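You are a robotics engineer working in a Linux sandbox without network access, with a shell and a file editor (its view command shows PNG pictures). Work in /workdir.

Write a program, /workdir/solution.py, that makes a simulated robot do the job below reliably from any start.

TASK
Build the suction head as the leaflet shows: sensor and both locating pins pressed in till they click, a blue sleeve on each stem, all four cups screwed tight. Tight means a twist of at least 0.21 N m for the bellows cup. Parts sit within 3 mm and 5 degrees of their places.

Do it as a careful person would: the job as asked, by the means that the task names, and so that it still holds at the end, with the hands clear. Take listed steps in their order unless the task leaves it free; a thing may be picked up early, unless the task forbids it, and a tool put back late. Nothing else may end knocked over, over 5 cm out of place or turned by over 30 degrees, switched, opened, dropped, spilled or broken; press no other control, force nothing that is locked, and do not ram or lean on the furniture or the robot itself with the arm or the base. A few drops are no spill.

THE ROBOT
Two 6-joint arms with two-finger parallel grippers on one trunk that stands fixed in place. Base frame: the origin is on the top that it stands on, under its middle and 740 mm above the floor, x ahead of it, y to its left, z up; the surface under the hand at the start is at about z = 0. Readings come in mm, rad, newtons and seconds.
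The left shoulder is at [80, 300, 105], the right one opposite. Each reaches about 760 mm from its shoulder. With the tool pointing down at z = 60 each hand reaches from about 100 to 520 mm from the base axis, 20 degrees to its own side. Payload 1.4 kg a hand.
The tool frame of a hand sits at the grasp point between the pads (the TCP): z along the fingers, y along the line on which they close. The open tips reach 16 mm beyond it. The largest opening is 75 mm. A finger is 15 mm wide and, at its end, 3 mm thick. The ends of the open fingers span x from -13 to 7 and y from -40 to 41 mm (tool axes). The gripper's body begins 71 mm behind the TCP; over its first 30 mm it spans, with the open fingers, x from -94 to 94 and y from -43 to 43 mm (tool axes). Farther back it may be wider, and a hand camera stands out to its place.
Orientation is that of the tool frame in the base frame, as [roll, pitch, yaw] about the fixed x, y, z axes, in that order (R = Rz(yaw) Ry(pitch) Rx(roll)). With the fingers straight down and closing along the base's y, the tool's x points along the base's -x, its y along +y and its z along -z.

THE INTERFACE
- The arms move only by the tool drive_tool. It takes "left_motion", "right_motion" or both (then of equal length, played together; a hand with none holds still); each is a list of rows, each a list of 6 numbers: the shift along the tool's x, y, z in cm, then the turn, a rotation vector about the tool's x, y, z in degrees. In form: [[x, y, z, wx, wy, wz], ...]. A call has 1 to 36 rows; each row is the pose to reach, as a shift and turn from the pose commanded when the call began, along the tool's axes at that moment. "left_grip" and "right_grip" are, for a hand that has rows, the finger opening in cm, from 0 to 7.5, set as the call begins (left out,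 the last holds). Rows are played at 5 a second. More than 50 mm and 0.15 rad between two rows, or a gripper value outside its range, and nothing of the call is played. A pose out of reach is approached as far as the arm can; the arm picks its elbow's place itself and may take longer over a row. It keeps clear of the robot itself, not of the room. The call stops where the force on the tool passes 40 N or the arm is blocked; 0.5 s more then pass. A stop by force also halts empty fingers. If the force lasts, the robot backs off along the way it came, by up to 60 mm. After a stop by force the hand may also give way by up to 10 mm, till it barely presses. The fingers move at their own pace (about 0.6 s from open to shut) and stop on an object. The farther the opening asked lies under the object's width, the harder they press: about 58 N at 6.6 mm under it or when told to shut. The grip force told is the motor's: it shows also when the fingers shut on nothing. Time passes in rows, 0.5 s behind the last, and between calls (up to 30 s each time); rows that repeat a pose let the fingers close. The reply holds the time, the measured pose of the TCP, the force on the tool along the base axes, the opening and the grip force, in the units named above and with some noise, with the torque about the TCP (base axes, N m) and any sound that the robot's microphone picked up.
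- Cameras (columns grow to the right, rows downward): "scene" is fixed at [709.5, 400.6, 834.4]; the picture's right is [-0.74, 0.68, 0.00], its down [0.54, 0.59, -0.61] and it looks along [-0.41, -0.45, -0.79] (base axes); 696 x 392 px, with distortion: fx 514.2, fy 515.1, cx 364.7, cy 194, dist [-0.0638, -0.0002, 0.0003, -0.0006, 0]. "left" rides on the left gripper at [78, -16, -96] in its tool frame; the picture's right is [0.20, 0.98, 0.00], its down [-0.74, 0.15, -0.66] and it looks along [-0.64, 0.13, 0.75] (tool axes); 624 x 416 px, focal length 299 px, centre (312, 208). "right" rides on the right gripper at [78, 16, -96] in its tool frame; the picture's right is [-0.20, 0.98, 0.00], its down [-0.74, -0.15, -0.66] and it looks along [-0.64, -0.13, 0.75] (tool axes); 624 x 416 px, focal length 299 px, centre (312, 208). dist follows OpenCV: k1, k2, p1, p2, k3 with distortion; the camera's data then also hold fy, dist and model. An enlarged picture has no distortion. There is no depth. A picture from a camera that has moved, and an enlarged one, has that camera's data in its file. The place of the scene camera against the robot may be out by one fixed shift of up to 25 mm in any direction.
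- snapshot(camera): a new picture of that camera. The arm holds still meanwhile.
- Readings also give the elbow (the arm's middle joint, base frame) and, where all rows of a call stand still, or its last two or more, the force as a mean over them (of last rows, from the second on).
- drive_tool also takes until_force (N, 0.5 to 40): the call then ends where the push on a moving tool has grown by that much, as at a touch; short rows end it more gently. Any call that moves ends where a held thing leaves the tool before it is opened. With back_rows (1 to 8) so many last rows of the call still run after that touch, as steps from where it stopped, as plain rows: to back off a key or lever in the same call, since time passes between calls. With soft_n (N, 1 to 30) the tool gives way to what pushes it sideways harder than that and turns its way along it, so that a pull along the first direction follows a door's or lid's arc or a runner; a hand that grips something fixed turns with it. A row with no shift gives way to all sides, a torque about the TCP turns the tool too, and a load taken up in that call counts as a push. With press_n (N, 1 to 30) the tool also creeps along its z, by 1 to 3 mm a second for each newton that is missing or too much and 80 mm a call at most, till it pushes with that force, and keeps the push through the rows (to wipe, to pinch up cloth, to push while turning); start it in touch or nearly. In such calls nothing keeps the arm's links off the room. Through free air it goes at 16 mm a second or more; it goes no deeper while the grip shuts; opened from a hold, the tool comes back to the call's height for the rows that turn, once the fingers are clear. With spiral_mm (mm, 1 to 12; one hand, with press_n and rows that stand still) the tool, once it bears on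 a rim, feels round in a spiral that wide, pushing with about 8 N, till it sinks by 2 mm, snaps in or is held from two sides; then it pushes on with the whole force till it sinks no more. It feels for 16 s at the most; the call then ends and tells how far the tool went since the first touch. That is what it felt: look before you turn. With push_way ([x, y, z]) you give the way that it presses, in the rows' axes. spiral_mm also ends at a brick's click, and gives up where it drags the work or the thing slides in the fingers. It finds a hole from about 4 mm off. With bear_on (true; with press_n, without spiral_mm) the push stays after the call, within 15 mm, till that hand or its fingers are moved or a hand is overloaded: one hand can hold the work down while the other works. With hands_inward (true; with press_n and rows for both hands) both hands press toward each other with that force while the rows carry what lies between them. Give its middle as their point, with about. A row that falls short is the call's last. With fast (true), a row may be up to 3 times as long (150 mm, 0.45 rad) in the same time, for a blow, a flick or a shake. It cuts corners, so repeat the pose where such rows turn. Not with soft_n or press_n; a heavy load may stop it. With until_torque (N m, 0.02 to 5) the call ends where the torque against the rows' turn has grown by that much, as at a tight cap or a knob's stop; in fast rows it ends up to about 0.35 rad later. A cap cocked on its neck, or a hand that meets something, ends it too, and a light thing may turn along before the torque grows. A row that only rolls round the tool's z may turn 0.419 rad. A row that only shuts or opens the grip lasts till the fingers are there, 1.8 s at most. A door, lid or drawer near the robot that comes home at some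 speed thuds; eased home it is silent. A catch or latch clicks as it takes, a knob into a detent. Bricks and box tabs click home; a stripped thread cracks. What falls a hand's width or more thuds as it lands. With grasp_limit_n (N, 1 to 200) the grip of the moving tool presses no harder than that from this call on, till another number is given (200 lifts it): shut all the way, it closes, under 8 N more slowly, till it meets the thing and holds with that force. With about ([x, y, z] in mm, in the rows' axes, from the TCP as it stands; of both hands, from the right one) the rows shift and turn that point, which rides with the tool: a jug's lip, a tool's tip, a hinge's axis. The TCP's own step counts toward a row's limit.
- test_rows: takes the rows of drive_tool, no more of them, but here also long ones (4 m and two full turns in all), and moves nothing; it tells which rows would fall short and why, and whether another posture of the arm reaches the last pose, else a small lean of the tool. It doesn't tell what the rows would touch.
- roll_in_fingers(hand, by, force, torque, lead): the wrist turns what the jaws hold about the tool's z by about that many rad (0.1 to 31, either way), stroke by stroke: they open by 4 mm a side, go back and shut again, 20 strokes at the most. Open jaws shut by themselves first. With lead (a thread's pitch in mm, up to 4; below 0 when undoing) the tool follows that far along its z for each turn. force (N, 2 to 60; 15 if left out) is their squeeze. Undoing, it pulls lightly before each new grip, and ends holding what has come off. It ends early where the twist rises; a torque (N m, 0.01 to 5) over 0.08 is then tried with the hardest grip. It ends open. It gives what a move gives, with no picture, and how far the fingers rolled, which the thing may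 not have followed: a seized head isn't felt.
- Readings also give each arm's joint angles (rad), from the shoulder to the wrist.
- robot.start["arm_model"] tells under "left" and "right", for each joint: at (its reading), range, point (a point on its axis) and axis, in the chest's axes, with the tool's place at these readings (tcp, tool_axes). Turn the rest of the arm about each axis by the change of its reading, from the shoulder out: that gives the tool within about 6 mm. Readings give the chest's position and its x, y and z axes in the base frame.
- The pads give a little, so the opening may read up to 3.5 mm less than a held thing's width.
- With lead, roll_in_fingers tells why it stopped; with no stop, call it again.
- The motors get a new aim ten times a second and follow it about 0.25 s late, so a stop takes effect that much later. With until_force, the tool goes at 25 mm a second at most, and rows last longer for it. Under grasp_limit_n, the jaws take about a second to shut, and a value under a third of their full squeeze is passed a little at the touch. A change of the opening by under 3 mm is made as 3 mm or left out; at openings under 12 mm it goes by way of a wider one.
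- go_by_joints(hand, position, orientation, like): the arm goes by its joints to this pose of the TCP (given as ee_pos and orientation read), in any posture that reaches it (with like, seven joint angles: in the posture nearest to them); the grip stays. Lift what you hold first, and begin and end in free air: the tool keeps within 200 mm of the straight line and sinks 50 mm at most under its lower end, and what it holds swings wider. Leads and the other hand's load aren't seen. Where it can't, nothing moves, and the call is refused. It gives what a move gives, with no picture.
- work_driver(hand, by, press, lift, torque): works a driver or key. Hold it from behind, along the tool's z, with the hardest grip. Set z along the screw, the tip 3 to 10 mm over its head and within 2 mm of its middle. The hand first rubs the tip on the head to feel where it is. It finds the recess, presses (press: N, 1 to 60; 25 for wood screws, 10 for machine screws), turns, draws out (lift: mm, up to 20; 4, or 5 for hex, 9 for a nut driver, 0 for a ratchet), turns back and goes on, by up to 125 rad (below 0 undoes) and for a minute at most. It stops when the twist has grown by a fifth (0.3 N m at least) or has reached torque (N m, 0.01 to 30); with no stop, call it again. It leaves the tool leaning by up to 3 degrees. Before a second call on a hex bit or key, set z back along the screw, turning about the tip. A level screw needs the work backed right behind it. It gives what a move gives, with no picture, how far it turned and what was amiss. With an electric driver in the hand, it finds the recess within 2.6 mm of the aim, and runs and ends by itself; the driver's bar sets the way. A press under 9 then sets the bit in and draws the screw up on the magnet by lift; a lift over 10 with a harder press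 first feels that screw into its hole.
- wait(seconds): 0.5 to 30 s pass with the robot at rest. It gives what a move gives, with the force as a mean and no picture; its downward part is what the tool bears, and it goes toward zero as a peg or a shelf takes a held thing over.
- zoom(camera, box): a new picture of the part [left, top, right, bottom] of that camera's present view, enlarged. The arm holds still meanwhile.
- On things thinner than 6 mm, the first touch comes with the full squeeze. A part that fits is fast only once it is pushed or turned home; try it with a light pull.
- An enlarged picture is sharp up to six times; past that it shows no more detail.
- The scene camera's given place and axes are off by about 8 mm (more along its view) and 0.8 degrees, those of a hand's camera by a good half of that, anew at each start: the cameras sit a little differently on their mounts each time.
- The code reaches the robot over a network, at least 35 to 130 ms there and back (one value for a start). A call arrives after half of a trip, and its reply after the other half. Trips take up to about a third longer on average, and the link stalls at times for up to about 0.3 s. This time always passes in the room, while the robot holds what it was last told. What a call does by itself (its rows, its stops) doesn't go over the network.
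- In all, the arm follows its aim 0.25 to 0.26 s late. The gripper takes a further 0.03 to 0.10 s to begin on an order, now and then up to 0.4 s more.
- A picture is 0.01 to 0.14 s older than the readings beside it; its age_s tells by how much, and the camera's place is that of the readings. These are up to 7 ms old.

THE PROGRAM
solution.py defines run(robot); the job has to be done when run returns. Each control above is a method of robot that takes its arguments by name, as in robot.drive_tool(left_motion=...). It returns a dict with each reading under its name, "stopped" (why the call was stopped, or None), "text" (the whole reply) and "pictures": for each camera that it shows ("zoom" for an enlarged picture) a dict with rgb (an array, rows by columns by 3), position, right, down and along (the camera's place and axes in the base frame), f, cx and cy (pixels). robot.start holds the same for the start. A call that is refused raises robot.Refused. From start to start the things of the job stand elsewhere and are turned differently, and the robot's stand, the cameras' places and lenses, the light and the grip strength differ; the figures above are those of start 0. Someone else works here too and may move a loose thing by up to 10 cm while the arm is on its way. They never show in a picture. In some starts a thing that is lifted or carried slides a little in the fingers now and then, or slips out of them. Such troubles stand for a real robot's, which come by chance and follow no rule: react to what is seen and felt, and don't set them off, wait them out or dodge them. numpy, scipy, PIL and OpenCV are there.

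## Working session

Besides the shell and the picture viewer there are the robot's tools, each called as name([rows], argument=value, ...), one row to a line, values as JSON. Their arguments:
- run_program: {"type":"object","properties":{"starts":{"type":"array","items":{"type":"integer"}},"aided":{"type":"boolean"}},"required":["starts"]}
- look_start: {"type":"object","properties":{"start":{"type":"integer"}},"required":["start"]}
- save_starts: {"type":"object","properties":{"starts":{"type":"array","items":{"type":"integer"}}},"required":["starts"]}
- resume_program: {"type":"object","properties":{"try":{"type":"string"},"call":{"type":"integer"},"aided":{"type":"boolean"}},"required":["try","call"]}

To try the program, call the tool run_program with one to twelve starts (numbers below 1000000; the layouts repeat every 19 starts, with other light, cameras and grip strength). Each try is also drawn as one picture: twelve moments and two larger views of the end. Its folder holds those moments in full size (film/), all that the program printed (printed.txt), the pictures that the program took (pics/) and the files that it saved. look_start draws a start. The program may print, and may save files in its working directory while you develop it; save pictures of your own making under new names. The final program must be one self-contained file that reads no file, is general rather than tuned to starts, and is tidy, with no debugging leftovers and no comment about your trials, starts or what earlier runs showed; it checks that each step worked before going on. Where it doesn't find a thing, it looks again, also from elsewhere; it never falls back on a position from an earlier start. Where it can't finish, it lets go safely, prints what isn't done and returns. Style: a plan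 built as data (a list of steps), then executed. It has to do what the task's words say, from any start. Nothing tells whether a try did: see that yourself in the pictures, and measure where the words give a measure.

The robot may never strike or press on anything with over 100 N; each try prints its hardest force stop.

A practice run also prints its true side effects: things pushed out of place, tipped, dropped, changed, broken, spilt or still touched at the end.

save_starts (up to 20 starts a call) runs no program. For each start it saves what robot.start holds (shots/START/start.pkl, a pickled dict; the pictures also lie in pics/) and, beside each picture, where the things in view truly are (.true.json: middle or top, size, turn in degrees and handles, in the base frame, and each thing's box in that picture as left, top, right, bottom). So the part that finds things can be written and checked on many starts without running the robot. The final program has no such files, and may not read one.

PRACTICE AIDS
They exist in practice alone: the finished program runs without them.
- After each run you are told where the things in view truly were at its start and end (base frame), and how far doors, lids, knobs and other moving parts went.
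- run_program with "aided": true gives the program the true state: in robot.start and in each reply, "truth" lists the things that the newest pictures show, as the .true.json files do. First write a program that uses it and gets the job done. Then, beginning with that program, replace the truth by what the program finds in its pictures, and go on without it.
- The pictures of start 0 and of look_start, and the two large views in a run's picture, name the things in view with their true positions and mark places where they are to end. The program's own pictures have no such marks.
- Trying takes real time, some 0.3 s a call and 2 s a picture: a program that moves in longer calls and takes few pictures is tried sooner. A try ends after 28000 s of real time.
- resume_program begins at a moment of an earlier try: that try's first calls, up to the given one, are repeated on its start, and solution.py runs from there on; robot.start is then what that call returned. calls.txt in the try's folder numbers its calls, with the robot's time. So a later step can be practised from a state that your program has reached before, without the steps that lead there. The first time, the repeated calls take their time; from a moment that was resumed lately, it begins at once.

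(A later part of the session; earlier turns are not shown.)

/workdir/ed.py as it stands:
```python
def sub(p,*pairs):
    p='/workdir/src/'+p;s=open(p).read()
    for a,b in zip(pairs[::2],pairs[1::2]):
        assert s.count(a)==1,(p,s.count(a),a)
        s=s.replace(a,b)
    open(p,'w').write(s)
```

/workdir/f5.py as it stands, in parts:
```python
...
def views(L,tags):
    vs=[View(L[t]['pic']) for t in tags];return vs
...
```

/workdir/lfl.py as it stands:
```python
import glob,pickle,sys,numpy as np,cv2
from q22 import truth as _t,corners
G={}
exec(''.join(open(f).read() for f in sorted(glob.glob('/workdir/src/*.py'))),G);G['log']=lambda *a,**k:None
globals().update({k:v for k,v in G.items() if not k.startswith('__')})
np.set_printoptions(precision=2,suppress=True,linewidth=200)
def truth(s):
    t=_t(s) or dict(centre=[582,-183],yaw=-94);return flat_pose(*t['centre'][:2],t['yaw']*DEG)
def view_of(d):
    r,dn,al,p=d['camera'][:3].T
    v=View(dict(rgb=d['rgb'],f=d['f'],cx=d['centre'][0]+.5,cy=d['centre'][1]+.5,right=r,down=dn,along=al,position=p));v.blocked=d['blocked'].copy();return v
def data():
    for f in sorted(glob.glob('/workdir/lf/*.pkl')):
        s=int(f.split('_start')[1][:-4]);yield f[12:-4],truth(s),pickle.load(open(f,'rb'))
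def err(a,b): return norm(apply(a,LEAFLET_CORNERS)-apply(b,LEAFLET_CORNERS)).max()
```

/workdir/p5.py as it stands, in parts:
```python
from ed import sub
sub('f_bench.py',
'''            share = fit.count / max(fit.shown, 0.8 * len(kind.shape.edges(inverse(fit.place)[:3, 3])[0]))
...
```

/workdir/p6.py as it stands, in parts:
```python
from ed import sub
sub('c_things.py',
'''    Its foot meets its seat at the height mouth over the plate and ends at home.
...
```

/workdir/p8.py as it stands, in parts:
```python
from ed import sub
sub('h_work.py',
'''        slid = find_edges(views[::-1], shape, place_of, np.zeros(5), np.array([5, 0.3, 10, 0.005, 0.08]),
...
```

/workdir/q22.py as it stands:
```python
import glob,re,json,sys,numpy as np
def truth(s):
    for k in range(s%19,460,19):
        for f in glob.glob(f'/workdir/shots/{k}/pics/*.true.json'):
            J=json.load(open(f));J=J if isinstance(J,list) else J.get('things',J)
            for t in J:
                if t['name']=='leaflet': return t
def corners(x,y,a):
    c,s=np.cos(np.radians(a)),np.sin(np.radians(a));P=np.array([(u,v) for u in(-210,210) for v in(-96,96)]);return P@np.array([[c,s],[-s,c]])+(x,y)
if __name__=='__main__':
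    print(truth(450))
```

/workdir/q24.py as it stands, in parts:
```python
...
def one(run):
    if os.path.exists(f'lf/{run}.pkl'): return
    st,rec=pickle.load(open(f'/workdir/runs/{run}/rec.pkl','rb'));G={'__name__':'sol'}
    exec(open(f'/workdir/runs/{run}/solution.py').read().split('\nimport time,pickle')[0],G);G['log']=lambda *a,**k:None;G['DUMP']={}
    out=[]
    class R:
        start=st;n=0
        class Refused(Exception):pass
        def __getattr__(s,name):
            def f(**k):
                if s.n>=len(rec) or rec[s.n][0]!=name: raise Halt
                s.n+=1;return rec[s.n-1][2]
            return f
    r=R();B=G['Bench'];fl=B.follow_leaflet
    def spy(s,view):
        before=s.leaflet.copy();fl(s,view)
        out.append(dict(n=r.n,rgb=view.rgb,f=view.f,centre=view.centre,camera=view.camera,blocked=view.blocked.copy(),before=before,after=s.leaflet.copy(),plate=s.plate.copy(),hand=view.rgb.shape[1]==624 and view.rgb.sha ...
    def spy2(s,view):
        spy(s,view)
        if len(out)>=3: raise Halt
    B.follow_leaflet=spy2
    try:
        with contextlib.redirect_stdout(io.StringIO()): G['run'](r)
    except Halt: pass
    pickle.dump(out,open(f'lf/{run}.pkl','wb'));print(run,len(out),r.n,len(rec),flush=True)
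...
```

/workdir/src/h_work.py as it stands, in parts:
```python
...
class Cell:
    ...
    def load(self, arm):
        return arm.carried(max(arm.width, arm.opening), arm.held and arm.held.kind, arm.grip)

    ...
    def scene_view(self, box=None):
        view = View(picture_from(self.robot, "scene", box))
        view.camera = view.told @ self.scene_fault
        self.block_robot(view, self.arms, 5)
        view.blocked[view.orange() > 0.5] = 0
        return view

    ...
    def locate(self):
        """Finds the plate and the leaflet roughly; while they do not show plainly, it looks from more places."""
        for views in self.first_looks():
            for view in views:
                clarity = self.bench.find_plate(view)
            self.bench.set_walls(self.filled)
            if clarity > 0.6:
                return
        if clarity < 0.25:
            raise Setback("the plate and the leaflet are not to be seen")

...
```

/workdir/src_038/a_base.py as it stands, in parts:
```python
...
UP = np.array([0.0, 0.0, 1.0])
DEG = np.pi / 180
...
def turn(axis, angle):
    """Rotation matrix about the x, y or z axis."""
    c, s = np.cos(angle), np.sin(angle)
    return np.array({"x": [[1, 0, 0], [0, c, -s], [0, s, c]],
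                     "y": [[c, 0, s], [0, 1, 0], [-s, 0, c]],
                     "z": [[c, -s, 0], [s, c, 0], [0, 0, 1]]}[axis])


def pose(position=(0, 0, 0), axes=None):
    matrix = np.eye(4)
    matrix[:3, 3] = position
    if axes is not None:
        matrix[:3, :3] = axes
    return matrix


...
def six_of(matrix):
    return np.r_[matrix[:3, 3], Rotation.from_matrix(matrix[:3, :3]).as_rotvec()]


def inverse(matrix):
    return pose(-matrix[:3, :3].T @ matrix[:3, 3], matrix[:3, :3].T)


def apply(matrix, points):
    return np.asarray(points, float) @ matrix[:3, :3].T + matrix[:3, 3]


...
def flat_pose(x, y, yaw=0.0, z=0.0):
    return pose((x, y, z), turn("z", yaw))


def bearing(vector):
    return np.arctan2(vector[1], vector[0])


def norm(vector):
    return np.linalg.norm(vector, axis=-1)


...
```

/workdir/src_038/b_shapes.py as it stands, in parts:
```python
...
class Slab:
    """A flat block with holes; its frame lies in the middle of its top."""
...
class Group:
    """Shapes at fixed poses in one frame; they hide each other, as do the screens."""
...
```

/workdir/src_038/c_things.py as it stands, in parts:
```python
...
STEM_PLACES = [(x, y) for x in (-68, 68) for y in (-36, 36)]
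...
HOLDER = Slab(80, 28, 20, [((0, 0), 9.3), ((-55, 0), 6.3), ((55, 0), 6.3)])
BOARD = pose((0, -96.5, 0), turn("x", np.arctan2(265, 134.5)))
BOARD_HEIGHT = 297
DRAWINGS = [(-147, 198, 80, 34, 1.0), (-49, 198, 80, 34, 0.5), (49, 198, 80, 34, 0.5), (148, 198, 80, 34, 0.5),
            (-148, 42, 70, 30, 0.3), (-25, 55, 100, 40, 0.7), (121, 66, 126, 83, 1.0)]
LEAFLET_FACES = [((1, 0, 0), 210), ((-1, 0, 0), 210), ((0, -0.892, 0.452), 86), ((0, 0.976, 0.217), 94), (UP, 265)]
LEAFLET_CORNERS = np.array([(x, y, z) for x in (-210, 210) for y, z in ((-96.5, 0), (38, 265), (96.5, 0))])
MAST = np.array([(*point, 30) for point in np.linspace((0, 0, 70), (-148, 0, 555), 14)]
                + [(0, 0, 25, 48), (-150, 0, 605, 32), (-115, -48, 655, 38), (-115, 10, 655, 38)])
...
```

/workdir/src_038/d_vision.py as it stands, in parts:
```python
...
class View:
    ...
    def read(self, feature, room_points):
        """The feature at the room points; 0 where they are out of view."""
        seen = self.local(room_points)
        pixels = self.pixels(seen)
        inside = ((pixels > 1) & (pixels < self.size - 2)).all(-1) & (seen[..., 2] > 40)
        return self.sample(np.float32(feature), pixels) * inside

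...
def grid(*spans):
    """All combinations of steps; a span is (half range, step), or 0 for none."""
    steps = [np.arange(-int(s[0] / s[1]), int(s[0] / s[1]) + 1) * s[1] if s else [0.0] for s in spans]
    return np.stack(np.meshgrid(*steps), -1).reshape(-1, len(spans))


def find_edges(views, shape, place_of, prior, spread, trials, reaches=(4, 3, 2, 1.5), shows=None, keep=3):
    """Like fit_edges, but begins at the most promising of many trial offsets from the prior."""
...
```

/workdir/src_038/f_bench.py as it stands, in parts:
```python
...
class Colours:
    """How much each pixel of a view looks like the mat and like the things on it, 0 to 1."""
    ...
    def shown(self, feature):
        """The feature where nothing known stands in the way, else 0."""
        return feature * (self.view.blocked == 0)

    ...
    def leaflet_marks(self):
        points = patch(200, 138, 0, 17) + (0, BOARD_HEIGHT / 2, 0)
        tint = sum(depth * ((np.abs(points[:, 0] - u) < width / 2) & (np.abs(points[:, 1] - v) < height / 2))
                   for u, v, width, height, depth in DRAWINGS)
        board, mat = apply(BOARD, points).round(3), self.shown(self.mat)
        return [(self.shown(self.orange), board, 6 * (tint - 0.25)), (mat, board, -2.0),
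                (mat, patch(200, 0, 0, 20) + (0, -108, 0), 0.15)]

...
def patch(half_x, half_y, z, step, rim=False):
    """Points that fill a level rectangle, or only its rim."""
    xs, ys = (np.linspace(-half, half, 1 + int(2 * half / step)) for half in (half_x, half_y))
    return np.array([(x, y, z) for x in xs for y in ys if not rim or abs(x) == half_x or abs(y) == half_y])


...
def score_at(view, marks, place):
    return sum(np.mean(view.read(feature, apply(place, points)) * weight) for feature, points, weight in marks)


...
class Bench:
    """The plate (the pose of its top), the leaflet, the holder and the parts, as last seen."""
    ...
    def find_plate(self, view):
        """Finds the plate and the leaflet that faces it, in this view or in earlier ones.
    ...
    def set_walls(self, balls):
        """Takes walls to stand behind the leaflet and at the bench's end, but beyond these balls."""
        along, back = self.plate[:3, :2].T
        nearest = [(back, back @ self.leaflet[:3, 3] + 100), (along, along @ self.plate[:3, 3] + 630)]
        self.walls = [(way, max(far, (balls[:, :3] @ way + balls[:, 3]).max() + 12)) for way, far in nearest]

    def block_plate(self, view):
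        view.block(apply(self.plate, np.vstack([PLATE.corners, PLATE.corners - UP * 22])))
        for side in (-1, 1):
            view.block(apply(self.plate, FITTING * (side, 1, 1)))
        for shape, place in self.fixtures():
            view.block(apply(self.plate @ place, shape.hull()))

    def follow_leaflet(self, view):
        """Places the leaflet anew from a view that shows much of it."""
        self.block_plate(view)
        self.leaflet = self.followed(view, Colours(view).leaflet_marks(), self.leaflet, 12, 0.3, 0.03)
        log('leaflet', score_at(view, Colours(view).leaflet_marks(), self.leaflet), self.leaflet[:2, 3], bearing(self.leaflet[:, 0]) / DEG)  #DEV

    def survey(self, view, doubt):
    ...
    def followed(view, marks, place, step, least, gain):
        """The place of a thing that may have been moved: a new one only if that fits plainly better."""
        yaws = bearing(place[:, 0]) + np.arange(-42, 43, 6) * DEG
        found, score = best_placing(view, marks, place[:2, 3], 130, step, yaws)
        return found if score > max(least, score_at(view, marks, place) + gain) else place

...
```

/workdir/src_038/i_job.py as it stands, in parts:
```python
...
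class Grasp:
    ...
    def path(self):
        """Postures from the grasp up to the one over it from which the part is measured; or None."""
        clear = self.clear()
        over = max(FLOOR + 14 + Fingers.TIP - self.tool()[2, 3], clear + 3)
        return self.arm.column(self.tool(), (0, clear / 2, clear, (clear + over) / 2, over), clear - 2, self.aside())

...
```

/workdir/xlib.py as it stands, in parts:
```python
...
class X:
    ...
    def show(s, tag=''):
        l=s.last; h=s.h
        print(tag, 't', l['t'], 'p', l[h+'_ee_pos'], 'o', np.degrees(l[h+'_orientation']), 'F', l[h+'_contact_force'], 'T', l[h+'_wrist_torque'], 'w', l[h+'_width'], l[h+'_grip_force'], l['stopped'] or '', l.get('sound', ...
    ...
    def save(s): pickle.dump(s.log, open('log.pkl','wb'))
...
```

View /workdir/v/a.png

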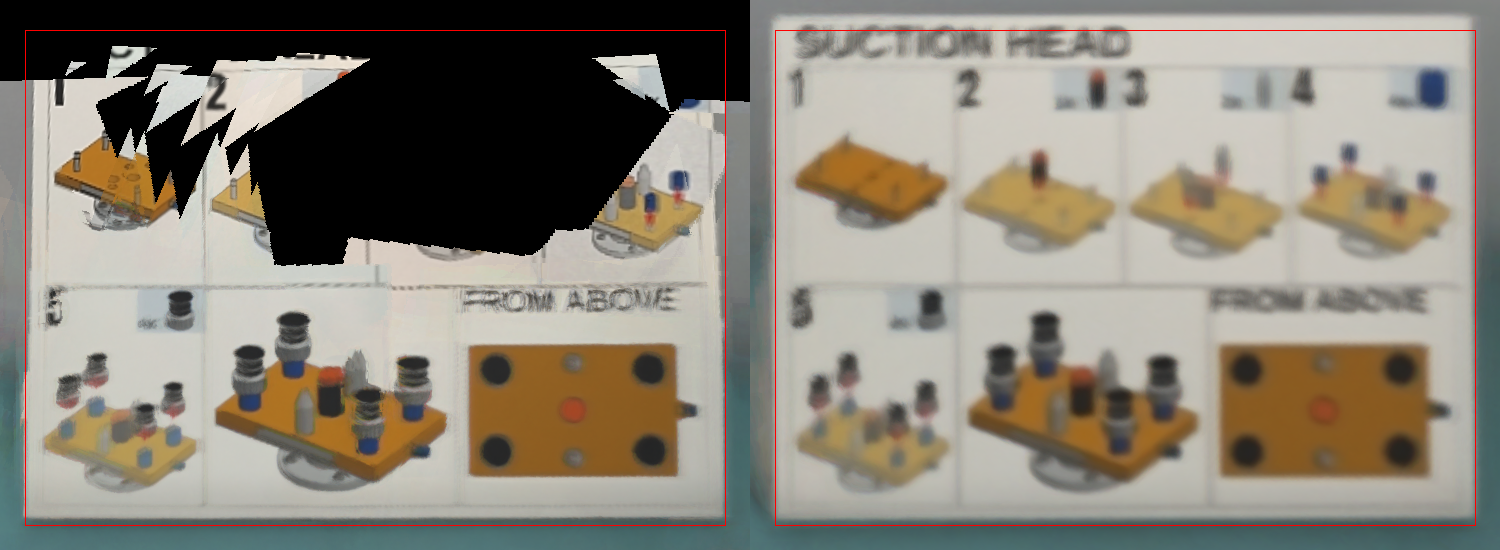

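```bash
cd /workdir && python - <<'E'
import ed
ed.sub('c_things.py',
'''BOARD = pose((0, -96.5, 0), turn("x", np.arctan2(265, 134.5)))
BOARD_HEIGHT = 297
DRAWINGS = [(-147, 198, 80, 34, 1.0), (-49, 198, 80, 34, 0.5), (49, 198, 80, 34, 0.5), (148, 198, 80, 34, 0.5),
            (-148, 42, 70, 30, 0.3), (-25, 55, 100, 40, 0.7), (121, 66, 126, 83, 1.0)]
LEAFLET_FACES = [((1, 0, 0), 210), ((-1, 0, 0), 210), ((0, -0.892, 0.452), 86), ((0, 0.976, 0.217), 94), (UP, 265)]
LEAFLET_CORNERS = np.array([(x, y, z) for x in (-210, 210) for y, z in ((-96.5, 0), (38, 265), (96.5, 0))])
''',
'''# The leaflet's sheet leans on a stand; each drawing is its middle and size on the sheet, and how orange it is.
SHEET = pose((0, -98, 0), turn("x", 60 * DEG)) @ pose((0, 155, 0))
DRAWINGS = [(-152, 50, 80, 34, 1.0), (-52, 36, 80, 34, 0.5), (49, 36, 80, 34, 0.5), (149, 36, 80, 34, 0.5),
            (-151, -107, 70, 30, 0.3), (-25, -95, 100, 40, 0.7), (119, -86, 125, 78, 1.0)]
LEAFLET = Group([(Slab(210, 151, 0, []), SHEET),
                 (Slab(62.6, 39.2, 0, [((0.68 * x, 0.68 * y), 9.5) for x, y in STEM_PLACES]),
                  SHEET @ pose((119, -86, 0)))])
LEAFLET_FACES = [((1, 0, 0), 210), ((-1, 0, 0), 210), ((0, -0.866, 0.5), 85), ((0, 0.989, 0.147), 96), (UP, 266)]
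LEAFLET_CORNERS = np.array([(x, y, z) for x in (-210, 210) for y, z in ((-97, 0), (56, 266), (97, 0))])
''')
ed.sub('f_bench.py',
'''        points = patch(200, 138, 0, 17) + (0, BOARD_HEIGHT / 2, 0)
''','''        points = patch(200, 138, 0, 17)
''',
'''        board, mat = apply(BOARD, points).round(3), self.shown(self.mat)
        return [(self.shown(self.orange), board, 6 * (tint - 0.25)), (mat, board, -2.0),''',
'''        sheet, mat = apply(SHEET, points).round(3), self.shown(self.mat)
        return [(self.shown(self.orange), sheet, 6 * (tint - 0.25)), (mat, sheet, -2.0),''')
E
grep -n "BOARD" src/*.py; cat > q27.py <<'E'
from lfl import *
import time
res=[]
for name,T,D in data():
    for k,d in enumerate(D):
        if k>2 and k%3: continue
        v=view_of(d);t0=time.time();m=Colours(v).leaflet_marks()
        rough=Bench.followed(v,m,d['before'],12,0.3,0.03)
        f=find_edges([v],LEAFLET,lambda x: inverse(v.camera)@rough@flat_pose(*x),np.zeros(3),np.array([20,20,.08]),grid((24,3),(24,3),(.12,.015)),(5,4,3,2))
        P=v.camera@f.place
        res.append((name,k,d['hand'],err(d['before'],T),err(rough,T),err(P,T),f.share,f.count,time.time()-t0,*six_of(inverse(T)@P)[[0,1,5]]*(1,1,57.3)))
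pickle.dump(res,open('v/res.pkl','wb'))
for h in (True,False):
    A=np.array([r[3:] for r in res if r[2]==h]);print('hand' if h else 'scene',len(A));print(np.percentile(A,[0,10,50,90,100],axis=0))
for r in res:
    if r[5]>7 or r[6]<.45: print(*r[:3],np.array(r[3:]))
E
timeout 560 python q27.py
```

```text
hand 49
[[  2.     1.41   1.63   0.6  219.     0.18 -47.18  -3.67  -1.77]
 [ 10.08   5.97   2.18   0.73 246.     0.19  -4.79  -1.95  -0.7 ]
 [ 25.36  13.13   5.07   0.89 365.     0.21  -0.73   0.49   0.14]
 [ 52.42  30.39  10.19   0.99 443.     0.23   5.94   2.23   1.18]
 [122.41  46.17  56.39   1.   473.     0.25   7.04   5.02   3.96]]
scene 145
[[  5.     1.     0.42   0.68 162.     0.17 -47.75  -4.61  -1.26]
 [  9.49   4.73   1.61   0.89 355.8    0.19  -4.85  -1.45  -0.9 ]
 [ 13.18   9.55   4.92   0.93 619.     0.21  -0.22   0.07  -0.01]
 [ 23.7   17.73   9.58   0.97 722.6    0.23   4.35   1.33   1.1 ]
 [ 73.11  52.75  56.62   1.   752.     0.27   6.13   1.86   3.85]]
033_start101 0 True [ 35.96  14.85   9.02   0.81 326.     0.24   0.74   4.3    1.17]
033_start232 0 True [ 52.39  30.79   7.05   0.66 246.     0.2    6.33   2.     0.15]
033_start265 0 True [ 28.02  10.85  13.92   0.71 392.     0.21   4.77   5.02  -1.77]
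033_start271 0 True [ 31.28   7.59  10.41   0.97 432.     0.21  -6.82   0.55   1.27]
033_start271 1 False [ 26.33   5.09   8.19   0.92 705.     0.21  -5.54  -0.55   0.95]
033_start271 2 False [ 13.18   5.09   8.21   0.92 705.     0.22  -5.54  -0.56   0.96]
035_start101 0 True [ 35.96  13.13   7.28   0.83 330.     0.21  -0.87   2.8    1.08]
035_start232 0 True [ 52.39  18.44   7.81   0.65 237.     0.2    7.04   2.09   0.17]
035_start401 0 True [ 40.01  19.91   7.96   0.91 319.     0.19  -2.95  -1.84   1.2 ]
035_start401 1 False [ 19.37   7.95   9.02   0.97 675.     0.21  -3.28  -3.15   1.15]
035_start401 2 False [  9.53   7.95   9.02   0.96 672.     0.21  -3.29  -3.15   1.15]
035_start401 3 False [  9.53  15.48   8.99   0.97 531.     0.19  -3.25  -3.15   1.14]
035_start401 6 False [  9.53   9.53   9.03   0.96 598.     0.21  -3.22  -3.19   1.15]
035_start401 9 False [  9.53   9.53   9.4    0.99 353.     0.19  -3.49  -3.04   1.24]
035_start401 12 False [ 13.86   2.02   9.01   0.96 673.     0.21  -3.29  -3.14   1.15]
035_start402 0 True [ 12.65  12.65  10.17   0.89 230.     0.18   5.94  -3.67  -0.89]
035_start402 1 False [ 12.65  13.19   7.75   0.93 683.     0.21   5.73   0.32  -0.78]
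035_start402 2 False [ 14.99  13.19   7.73   0.94 688.     0.21   5.73   0.31  -0.78]
035_start402 3 False [ 14.99  13.19   7.35   0.92 576.     0.2    5.74  -0.    -0.68]
035_start402 6 False [ 34.83  13.19   7.79   0.93 562.     0.19   5.85   0.22  -0.77]
035_start402 9 False [ 34.83  34.83   7.41   0.95 419.     0.2    5.55   0.33  -0.72]
035_start402 12 False [ 12.65  12.65   7.16   0.93 468.     0.2    5.64   0.03  -0.65]
035_start404 1 False [ 26.6    7.59   7.72   0.97 713.     0.21  -4.87  -0.6    0.97]
035_start404 2 False [ 13.18   5.79   7.71   0.97 715.     0.21  -4.88  -0.59   0.97]
035_start404 3 False [ 13.18   5.79   7.73   0.97 619.     0.21  -4.81  -0.65   0.98]
035_start404 6 False [ 13.18   5.79   7.52   0.97 635.     0.2   -4.77  -0.57   0.95]
035_start404 9 False [ 13.18   7.59   7.88   0.97 617.     0.23  -4.89  -0.68   1.  ]
035_start404 12 False [ 13.18  10.31   7.44   0.97 625.     0.2   -4.74  -0.54   0.93]
035_start407 0 True [ 18.64  23.78  10.29   0.94 443.     0.2    6.47   1.18  -1.23]
035_start407 1 False [ 15.85  15.85   9.94   0.96 368.     0.2    5.9    1.45  -1.22]
035_start407 2 False [ 15.85  15.85   9.99   1.   310.     0.18   5.91   1.33  -1.25]
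035_start407 3 False [ 15.85  15.85   9.99   0.96 342.     0.19   5.92   1.37  -1.24]
035_start407 6 False [ 15.85  15.85  10.09   0.95 335.     0.19   5.97   1.33  -1.26]
035_start407 9 False [ 15.85  15.85   9.96   0.96 367.     0.21   5.92   1.46  -1.22]
035_start407 12 False [ 15.85  15.85   9.91   0.96 367.     0.19   5.89   1.43  -1.21]
037_start410 1 False [ 17.96   9.55  10.43   0.97 748.     0.23  -6.57  -0.39   1.39]
037_start410 2 False [ 10.    10.52  10.47   0.97 722.     0.23  -6.56  -0.43   1.4 ]
037_start411 0 True [ 46.17  46.17  56.39   0.86 326.     0.22 -47.18  -3.45   3.96]
037_start411 1 False [ 73.11  52.75  54.72   0.94 671.     0.25 -46.52  -2.87   3.62]
037_start411 2 False [ 57.96  52.75  54.73   0.94 667.     0.22 -46.53  -2.87   3.62]
038_start421 1 False [  8.94  13.19   8.3    0.91 626.     0.27   6.09   0.62  -0.81]
038_start421 2 False [ 14.99  13.19   8.38   0.91 617.     0.23   6.13   0.64  -0.83]
038_start423 0 True [  9.42   5.79   7.62   0.94 444.     0.22  -5.59  -1.31   0.64]
038_start423 1 False [ 20.55   6.83  11.25   0.98 747.     0.23  -7.29  -0.53   1.43]
038_start423 2 False [ 12.98   6.83  11.26   0.97 744.     0.21  -7.29  -0.53   1.43]
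038_start424 0 True [ 26.12  30.39   7.9    0.95 343.     0.2   -4.68  -0.82   1.04]
038_start429 0 True [ 18.     8.25   7.54   0.96 473.     0.2   -5.21  -1.35   0.72]
038_start429 1 False [ 17.67   9.55   9.58   0.93 716.     0.21  -6.33  -0.97   1.1 ]
038_start429 2 False [ 17.67   9.55   9.58   0.93 709.     0.21  -6.36  -0.99   1.09]
038_start430 0 True [ 22.8   41.2   54.23   0.85 339.     0.21 -46.32  -2.73   3.52]
038_start430 1 False [ 73.11  52.75  56.62   0.94 727.     0.22 -47.75  -3.39   3.85]
038_start430 2 False [ 61.66  52.75  56.6    0.95 730.     0.21 -47.75  -3.38   3.84]
```

```bash
cd /workdir && python - <<'E'
import ed
ed.sub('f_bench.py',
'''        """Places the leaflet anew from a view that shows much of it."""
        self.block_plate(view)
        self.leaflet = self.followed(view, Colours(view).leaflet_marks(), self.leaflet, 12, 0.3, 0.03)
        log('leaflet', score_at(view, Colours(view).leaflet_marks(), self.leaflet), self.leaflet[:2, 3], bearing(self.leaflet[:, 0]) / DEG)  #DEV
''',
'''        """Places the leaflet anew if a view shows its edges, near its last place or near where its colours show."""
        def fitted(place):
            return find_edges([view], LEAFLET, lambda x: inverse(view.camera) @ place @ flat_pose(*x), np.zeros(3),
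                              np.array([25, 25, 0.1]), grid((30, 3), (30, 3), (0.15, 0.015)), (5, 4, 3, 2))

        self.block_plate(view)
        rough = self.followed(view, Colours(view).leaflet_marks(), self.leaflet, 12, 0.3, 0.03)
        fit = max(fitted(self.leaflet), fitted(rough), key=lambda found: found.count)
        if fit.share > 0.6 and fit.count > 150:
            self.leaflet = view.camera @ fit.place
        elif self.doubt:
            self.leaflet = rough
        self.last_fit = fit  #DEV
        log('leaflet', fit.share, self.leaflet[:2, 3], bearing(self.leaflet[:, 0]) / DEG, fit.count, show=([view], LEAFLET, fit))  #DEV
''')
ed.sub('h_work.py',
'''                clarity = self.bench.find_plate(view)
            self.bench.set_walls(self.filled)
''','''                clarity = self.bench.find_plate(view)
            for view in views:
                self.bench.follow_leaflet(view)
            self.bench.set_walls(self.filled)
''')
E
cat > q28.py <<'E'
from lfl import *
r=np.random.default_rng(0);out=[]
for name,T,D in data():
    for k,d in enumerate(D[:2]):
        v=view_of(d)
        for _ in range(3):
            a=r.uniform(0,7);m=r.uniform(50,110);place=T@flat_pose(m*np.cos(a),m*np.sin(a),r.normal()*.15)
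            f=find_edges([v], LEAFLET, lambda x: inverse(v.camera) @ place @ flat_pose(*x), np.zeros(3),np.array([25, 25, 0.1]), grid((30, 3), (30, 3), (0.15, 0.015)), (5, 4, 3, 2))
            out.append((d['hand'],err(v.camera@f.place,T),f.share,f.count))
out=np.array([o for o in out if o[1]>22]);print(len(out));print(out[np.argsort(-out[:,2])][:14])
E
timeout 500 python q28.py
```

```text
267
[[  1.   105.86   0.96 129.  ]
 [  0.    56.63   0.95 728.  ]
 [  1.    56.48   0.83 337.  ]
 [  1.    94.44   0.79 216.  ]
 [  1.    90.38   0.77 230.  ]
 [  1.    93.79   0.72 200.  ]
 [  0.    46.96   0.7  329.  ]
 [  1.    92.03   0.7  205.  ]
 [  1.   101.64   0.69 179.  ]
 [  0.    66.78   0.67 328.  ]
 [  1.    96.03   0.66 173.  ]
 [  1.    90.46   0.65 203.  ]
 [  0.    57.41   0.65 468.  ]
 [  1.    34.98   0.64 187.  ]]
```

```bash
cd /workdir && cat > q29.py <<'E'
import os
os.environ['OMP_NUM_THREADS']=os.environ['OPENBLAS_NUM_THREADS']='1'
from lfl import *
from q22 import truth as _t
from multiprocessing import Pool
cv2.setNumThreads(1)
O={};exec(''.join(open(f).read() for f in sorted(glob.glob('/workdir/src_038/*.py'))),O);O['log']=lambda *a,**k:None
def one(s):
    st=pickle.load(open(f'shots/{s}/start.pkl','rb'));T=truth(s)
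    class R:
        start=st
        def snapshot(self,camera): return st
    row=[s]
    for H in (O,G):
        c=H['Cell'](R());v=c.scene_view();cl=c.bench.find_plate(v);row+=[cl,err(c.bench.leaflet,T)];row+=list(c.bench.plate[:2,3])+[bearing(c.bench.plate[:,0])/DEG]
    c.bench.follow_leaflet(v);f=c.bench.last_fit
    return row+[err(c.bench.leaflet,T),f.share,f.count]
S=sorted(int(os.path.basename(p)) for p in glob.glob('shots/*'));S=[s for s in S if _t(s) or s%19==1]
with Pool(2) as p: A=np.array(p.map(one,S,4))
np.save('v/first.npy',A)
for n,c,e in (('old',1,2),('new',6,7),('edge',6,11)):
    ok=A[:,c]>.6;print(n,ok.sum(),len(A),np.percentile(A[ok,e],[50,90,100]))
print(A[(A[:,6]>.6)&((A[:,11]>50)|(A[:,12]<.6)|(norm(A[:,3:5]-A[:,8:10])>15))])
E
timeout 570 python q29.py
```

```text
old 133 151 [24.74 39.53 79.04]
new 132 151 [23.95 38.59 70.39]
edge 132 151 [21.26 34.04 70.86]
[[  14.      0.89   34.08  377.   -210.    -45.      0.89   39.69  377.   -210.    -45.     39.69    0.56  434.  ]
 [  37.      0.65   36.43  335.    249.    -90.      0.68   33.98  335.    249.    -90.     33.98    0.57  265.  ]
 [ 255.      0.77   75.46  404.   -192.    -45.      0.77   68.31  404.   -192.    -45.     67.56    0.64  469.  ]
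 [ 270.      0.64   79.04  338.     84.    -85.5     0.66   70.38  338.     84.    -85.5    62.95    0.68  379.  ]
 [ 310.      0.88   61.11  311.   -195.    -45.      0.85   70.39  311.   -195.    -45.     70.86    0.64  453.  ]]
```

```bash
cd /workdir && python - <<'E'
import ed
ed.sub('f_bench.py',
'''        """Places the leaflet anew if a view shows its edges, near its last place or near where its colours show."""
        def fitted(place):
            return find_edges([view], LEAFLET, lambda x: inverse(view.camera) @ place @ flat_pose(*x), np.zeros(3),
                              np.array([25, 25, 0.1]), grid((30, 3), (30, 3), (0.15, 0.015)), (5, 4, 3, 2))

        self.block_plate(view)
        rough = self.followed(view, Colours(view).leaflet_marks(), self.leaflet, 12, 0.3, 0.03)
        fit = max(fitted(self.leaflet), fitted(rough), key=lambda found: found.count)
        if fit.share > 0.6 and fit.count > 150:
            self.leaflet = view.camera @ fit.place
        elif self.doubt:
            self.leaflet = rough
''',
'''        """Measures the leaflet's place if a view shows its edges; one farther off has to fit plainly better."""
        def fitted(place, reach):
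            return find_edges([view], LEAFLET, lambda x: inverse(view.camera) @ place @ flat_pose(*x), np.zeros(3),
                              np.array([reach, reach, reach / 250]), grid((reach, 3), (reach, 3), (reach / 200, 0.015)))

        self.block_plate(view)
        rough = self.followed(view, Colours(view).leaflet_marks(), self.leaflet, 12, 0.3, 0.03)
        near, far = fitted(self.leaflet, 3), max(fitted(self.leaflet, 30), fitted(rough, 30), key=lambda f: f.count)
        fit = far if far.count > 1.2 * near.count else near
        if fit.share > 0.62 and fit.count > 180:
            self.leaflet = view.camera @ fit.place
''')
s=open('q24.py').read()
s=s.replace("lf/","lc/").replace("    B.follow_leaflet=spy2","""    C=G['Cell'];sp=C.sight_plate
    def spy3(s,arm,views):
        found=sp(s,arm,views);view=views[0];b=s.bench
        if b.doubt==30: out.append(dict(n=r.n,rgb=view.rgb,f=view.f,centre=view.centre,camera=view.camera,blocked=view.blocked.copy(),before=b.leaflet.copy(),plate=b.plate.copy(),hand=True,ok=found is not None))
        return found
    C.sight_plate=spy3
    def halt(s,view): raise Halt
    B.follow_leaflet=halt""")
open('q30.py','w').write(s)
E
mkdir -p lc && timeout 570 python q30.py 2 | wc -l
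```

```text
49
```

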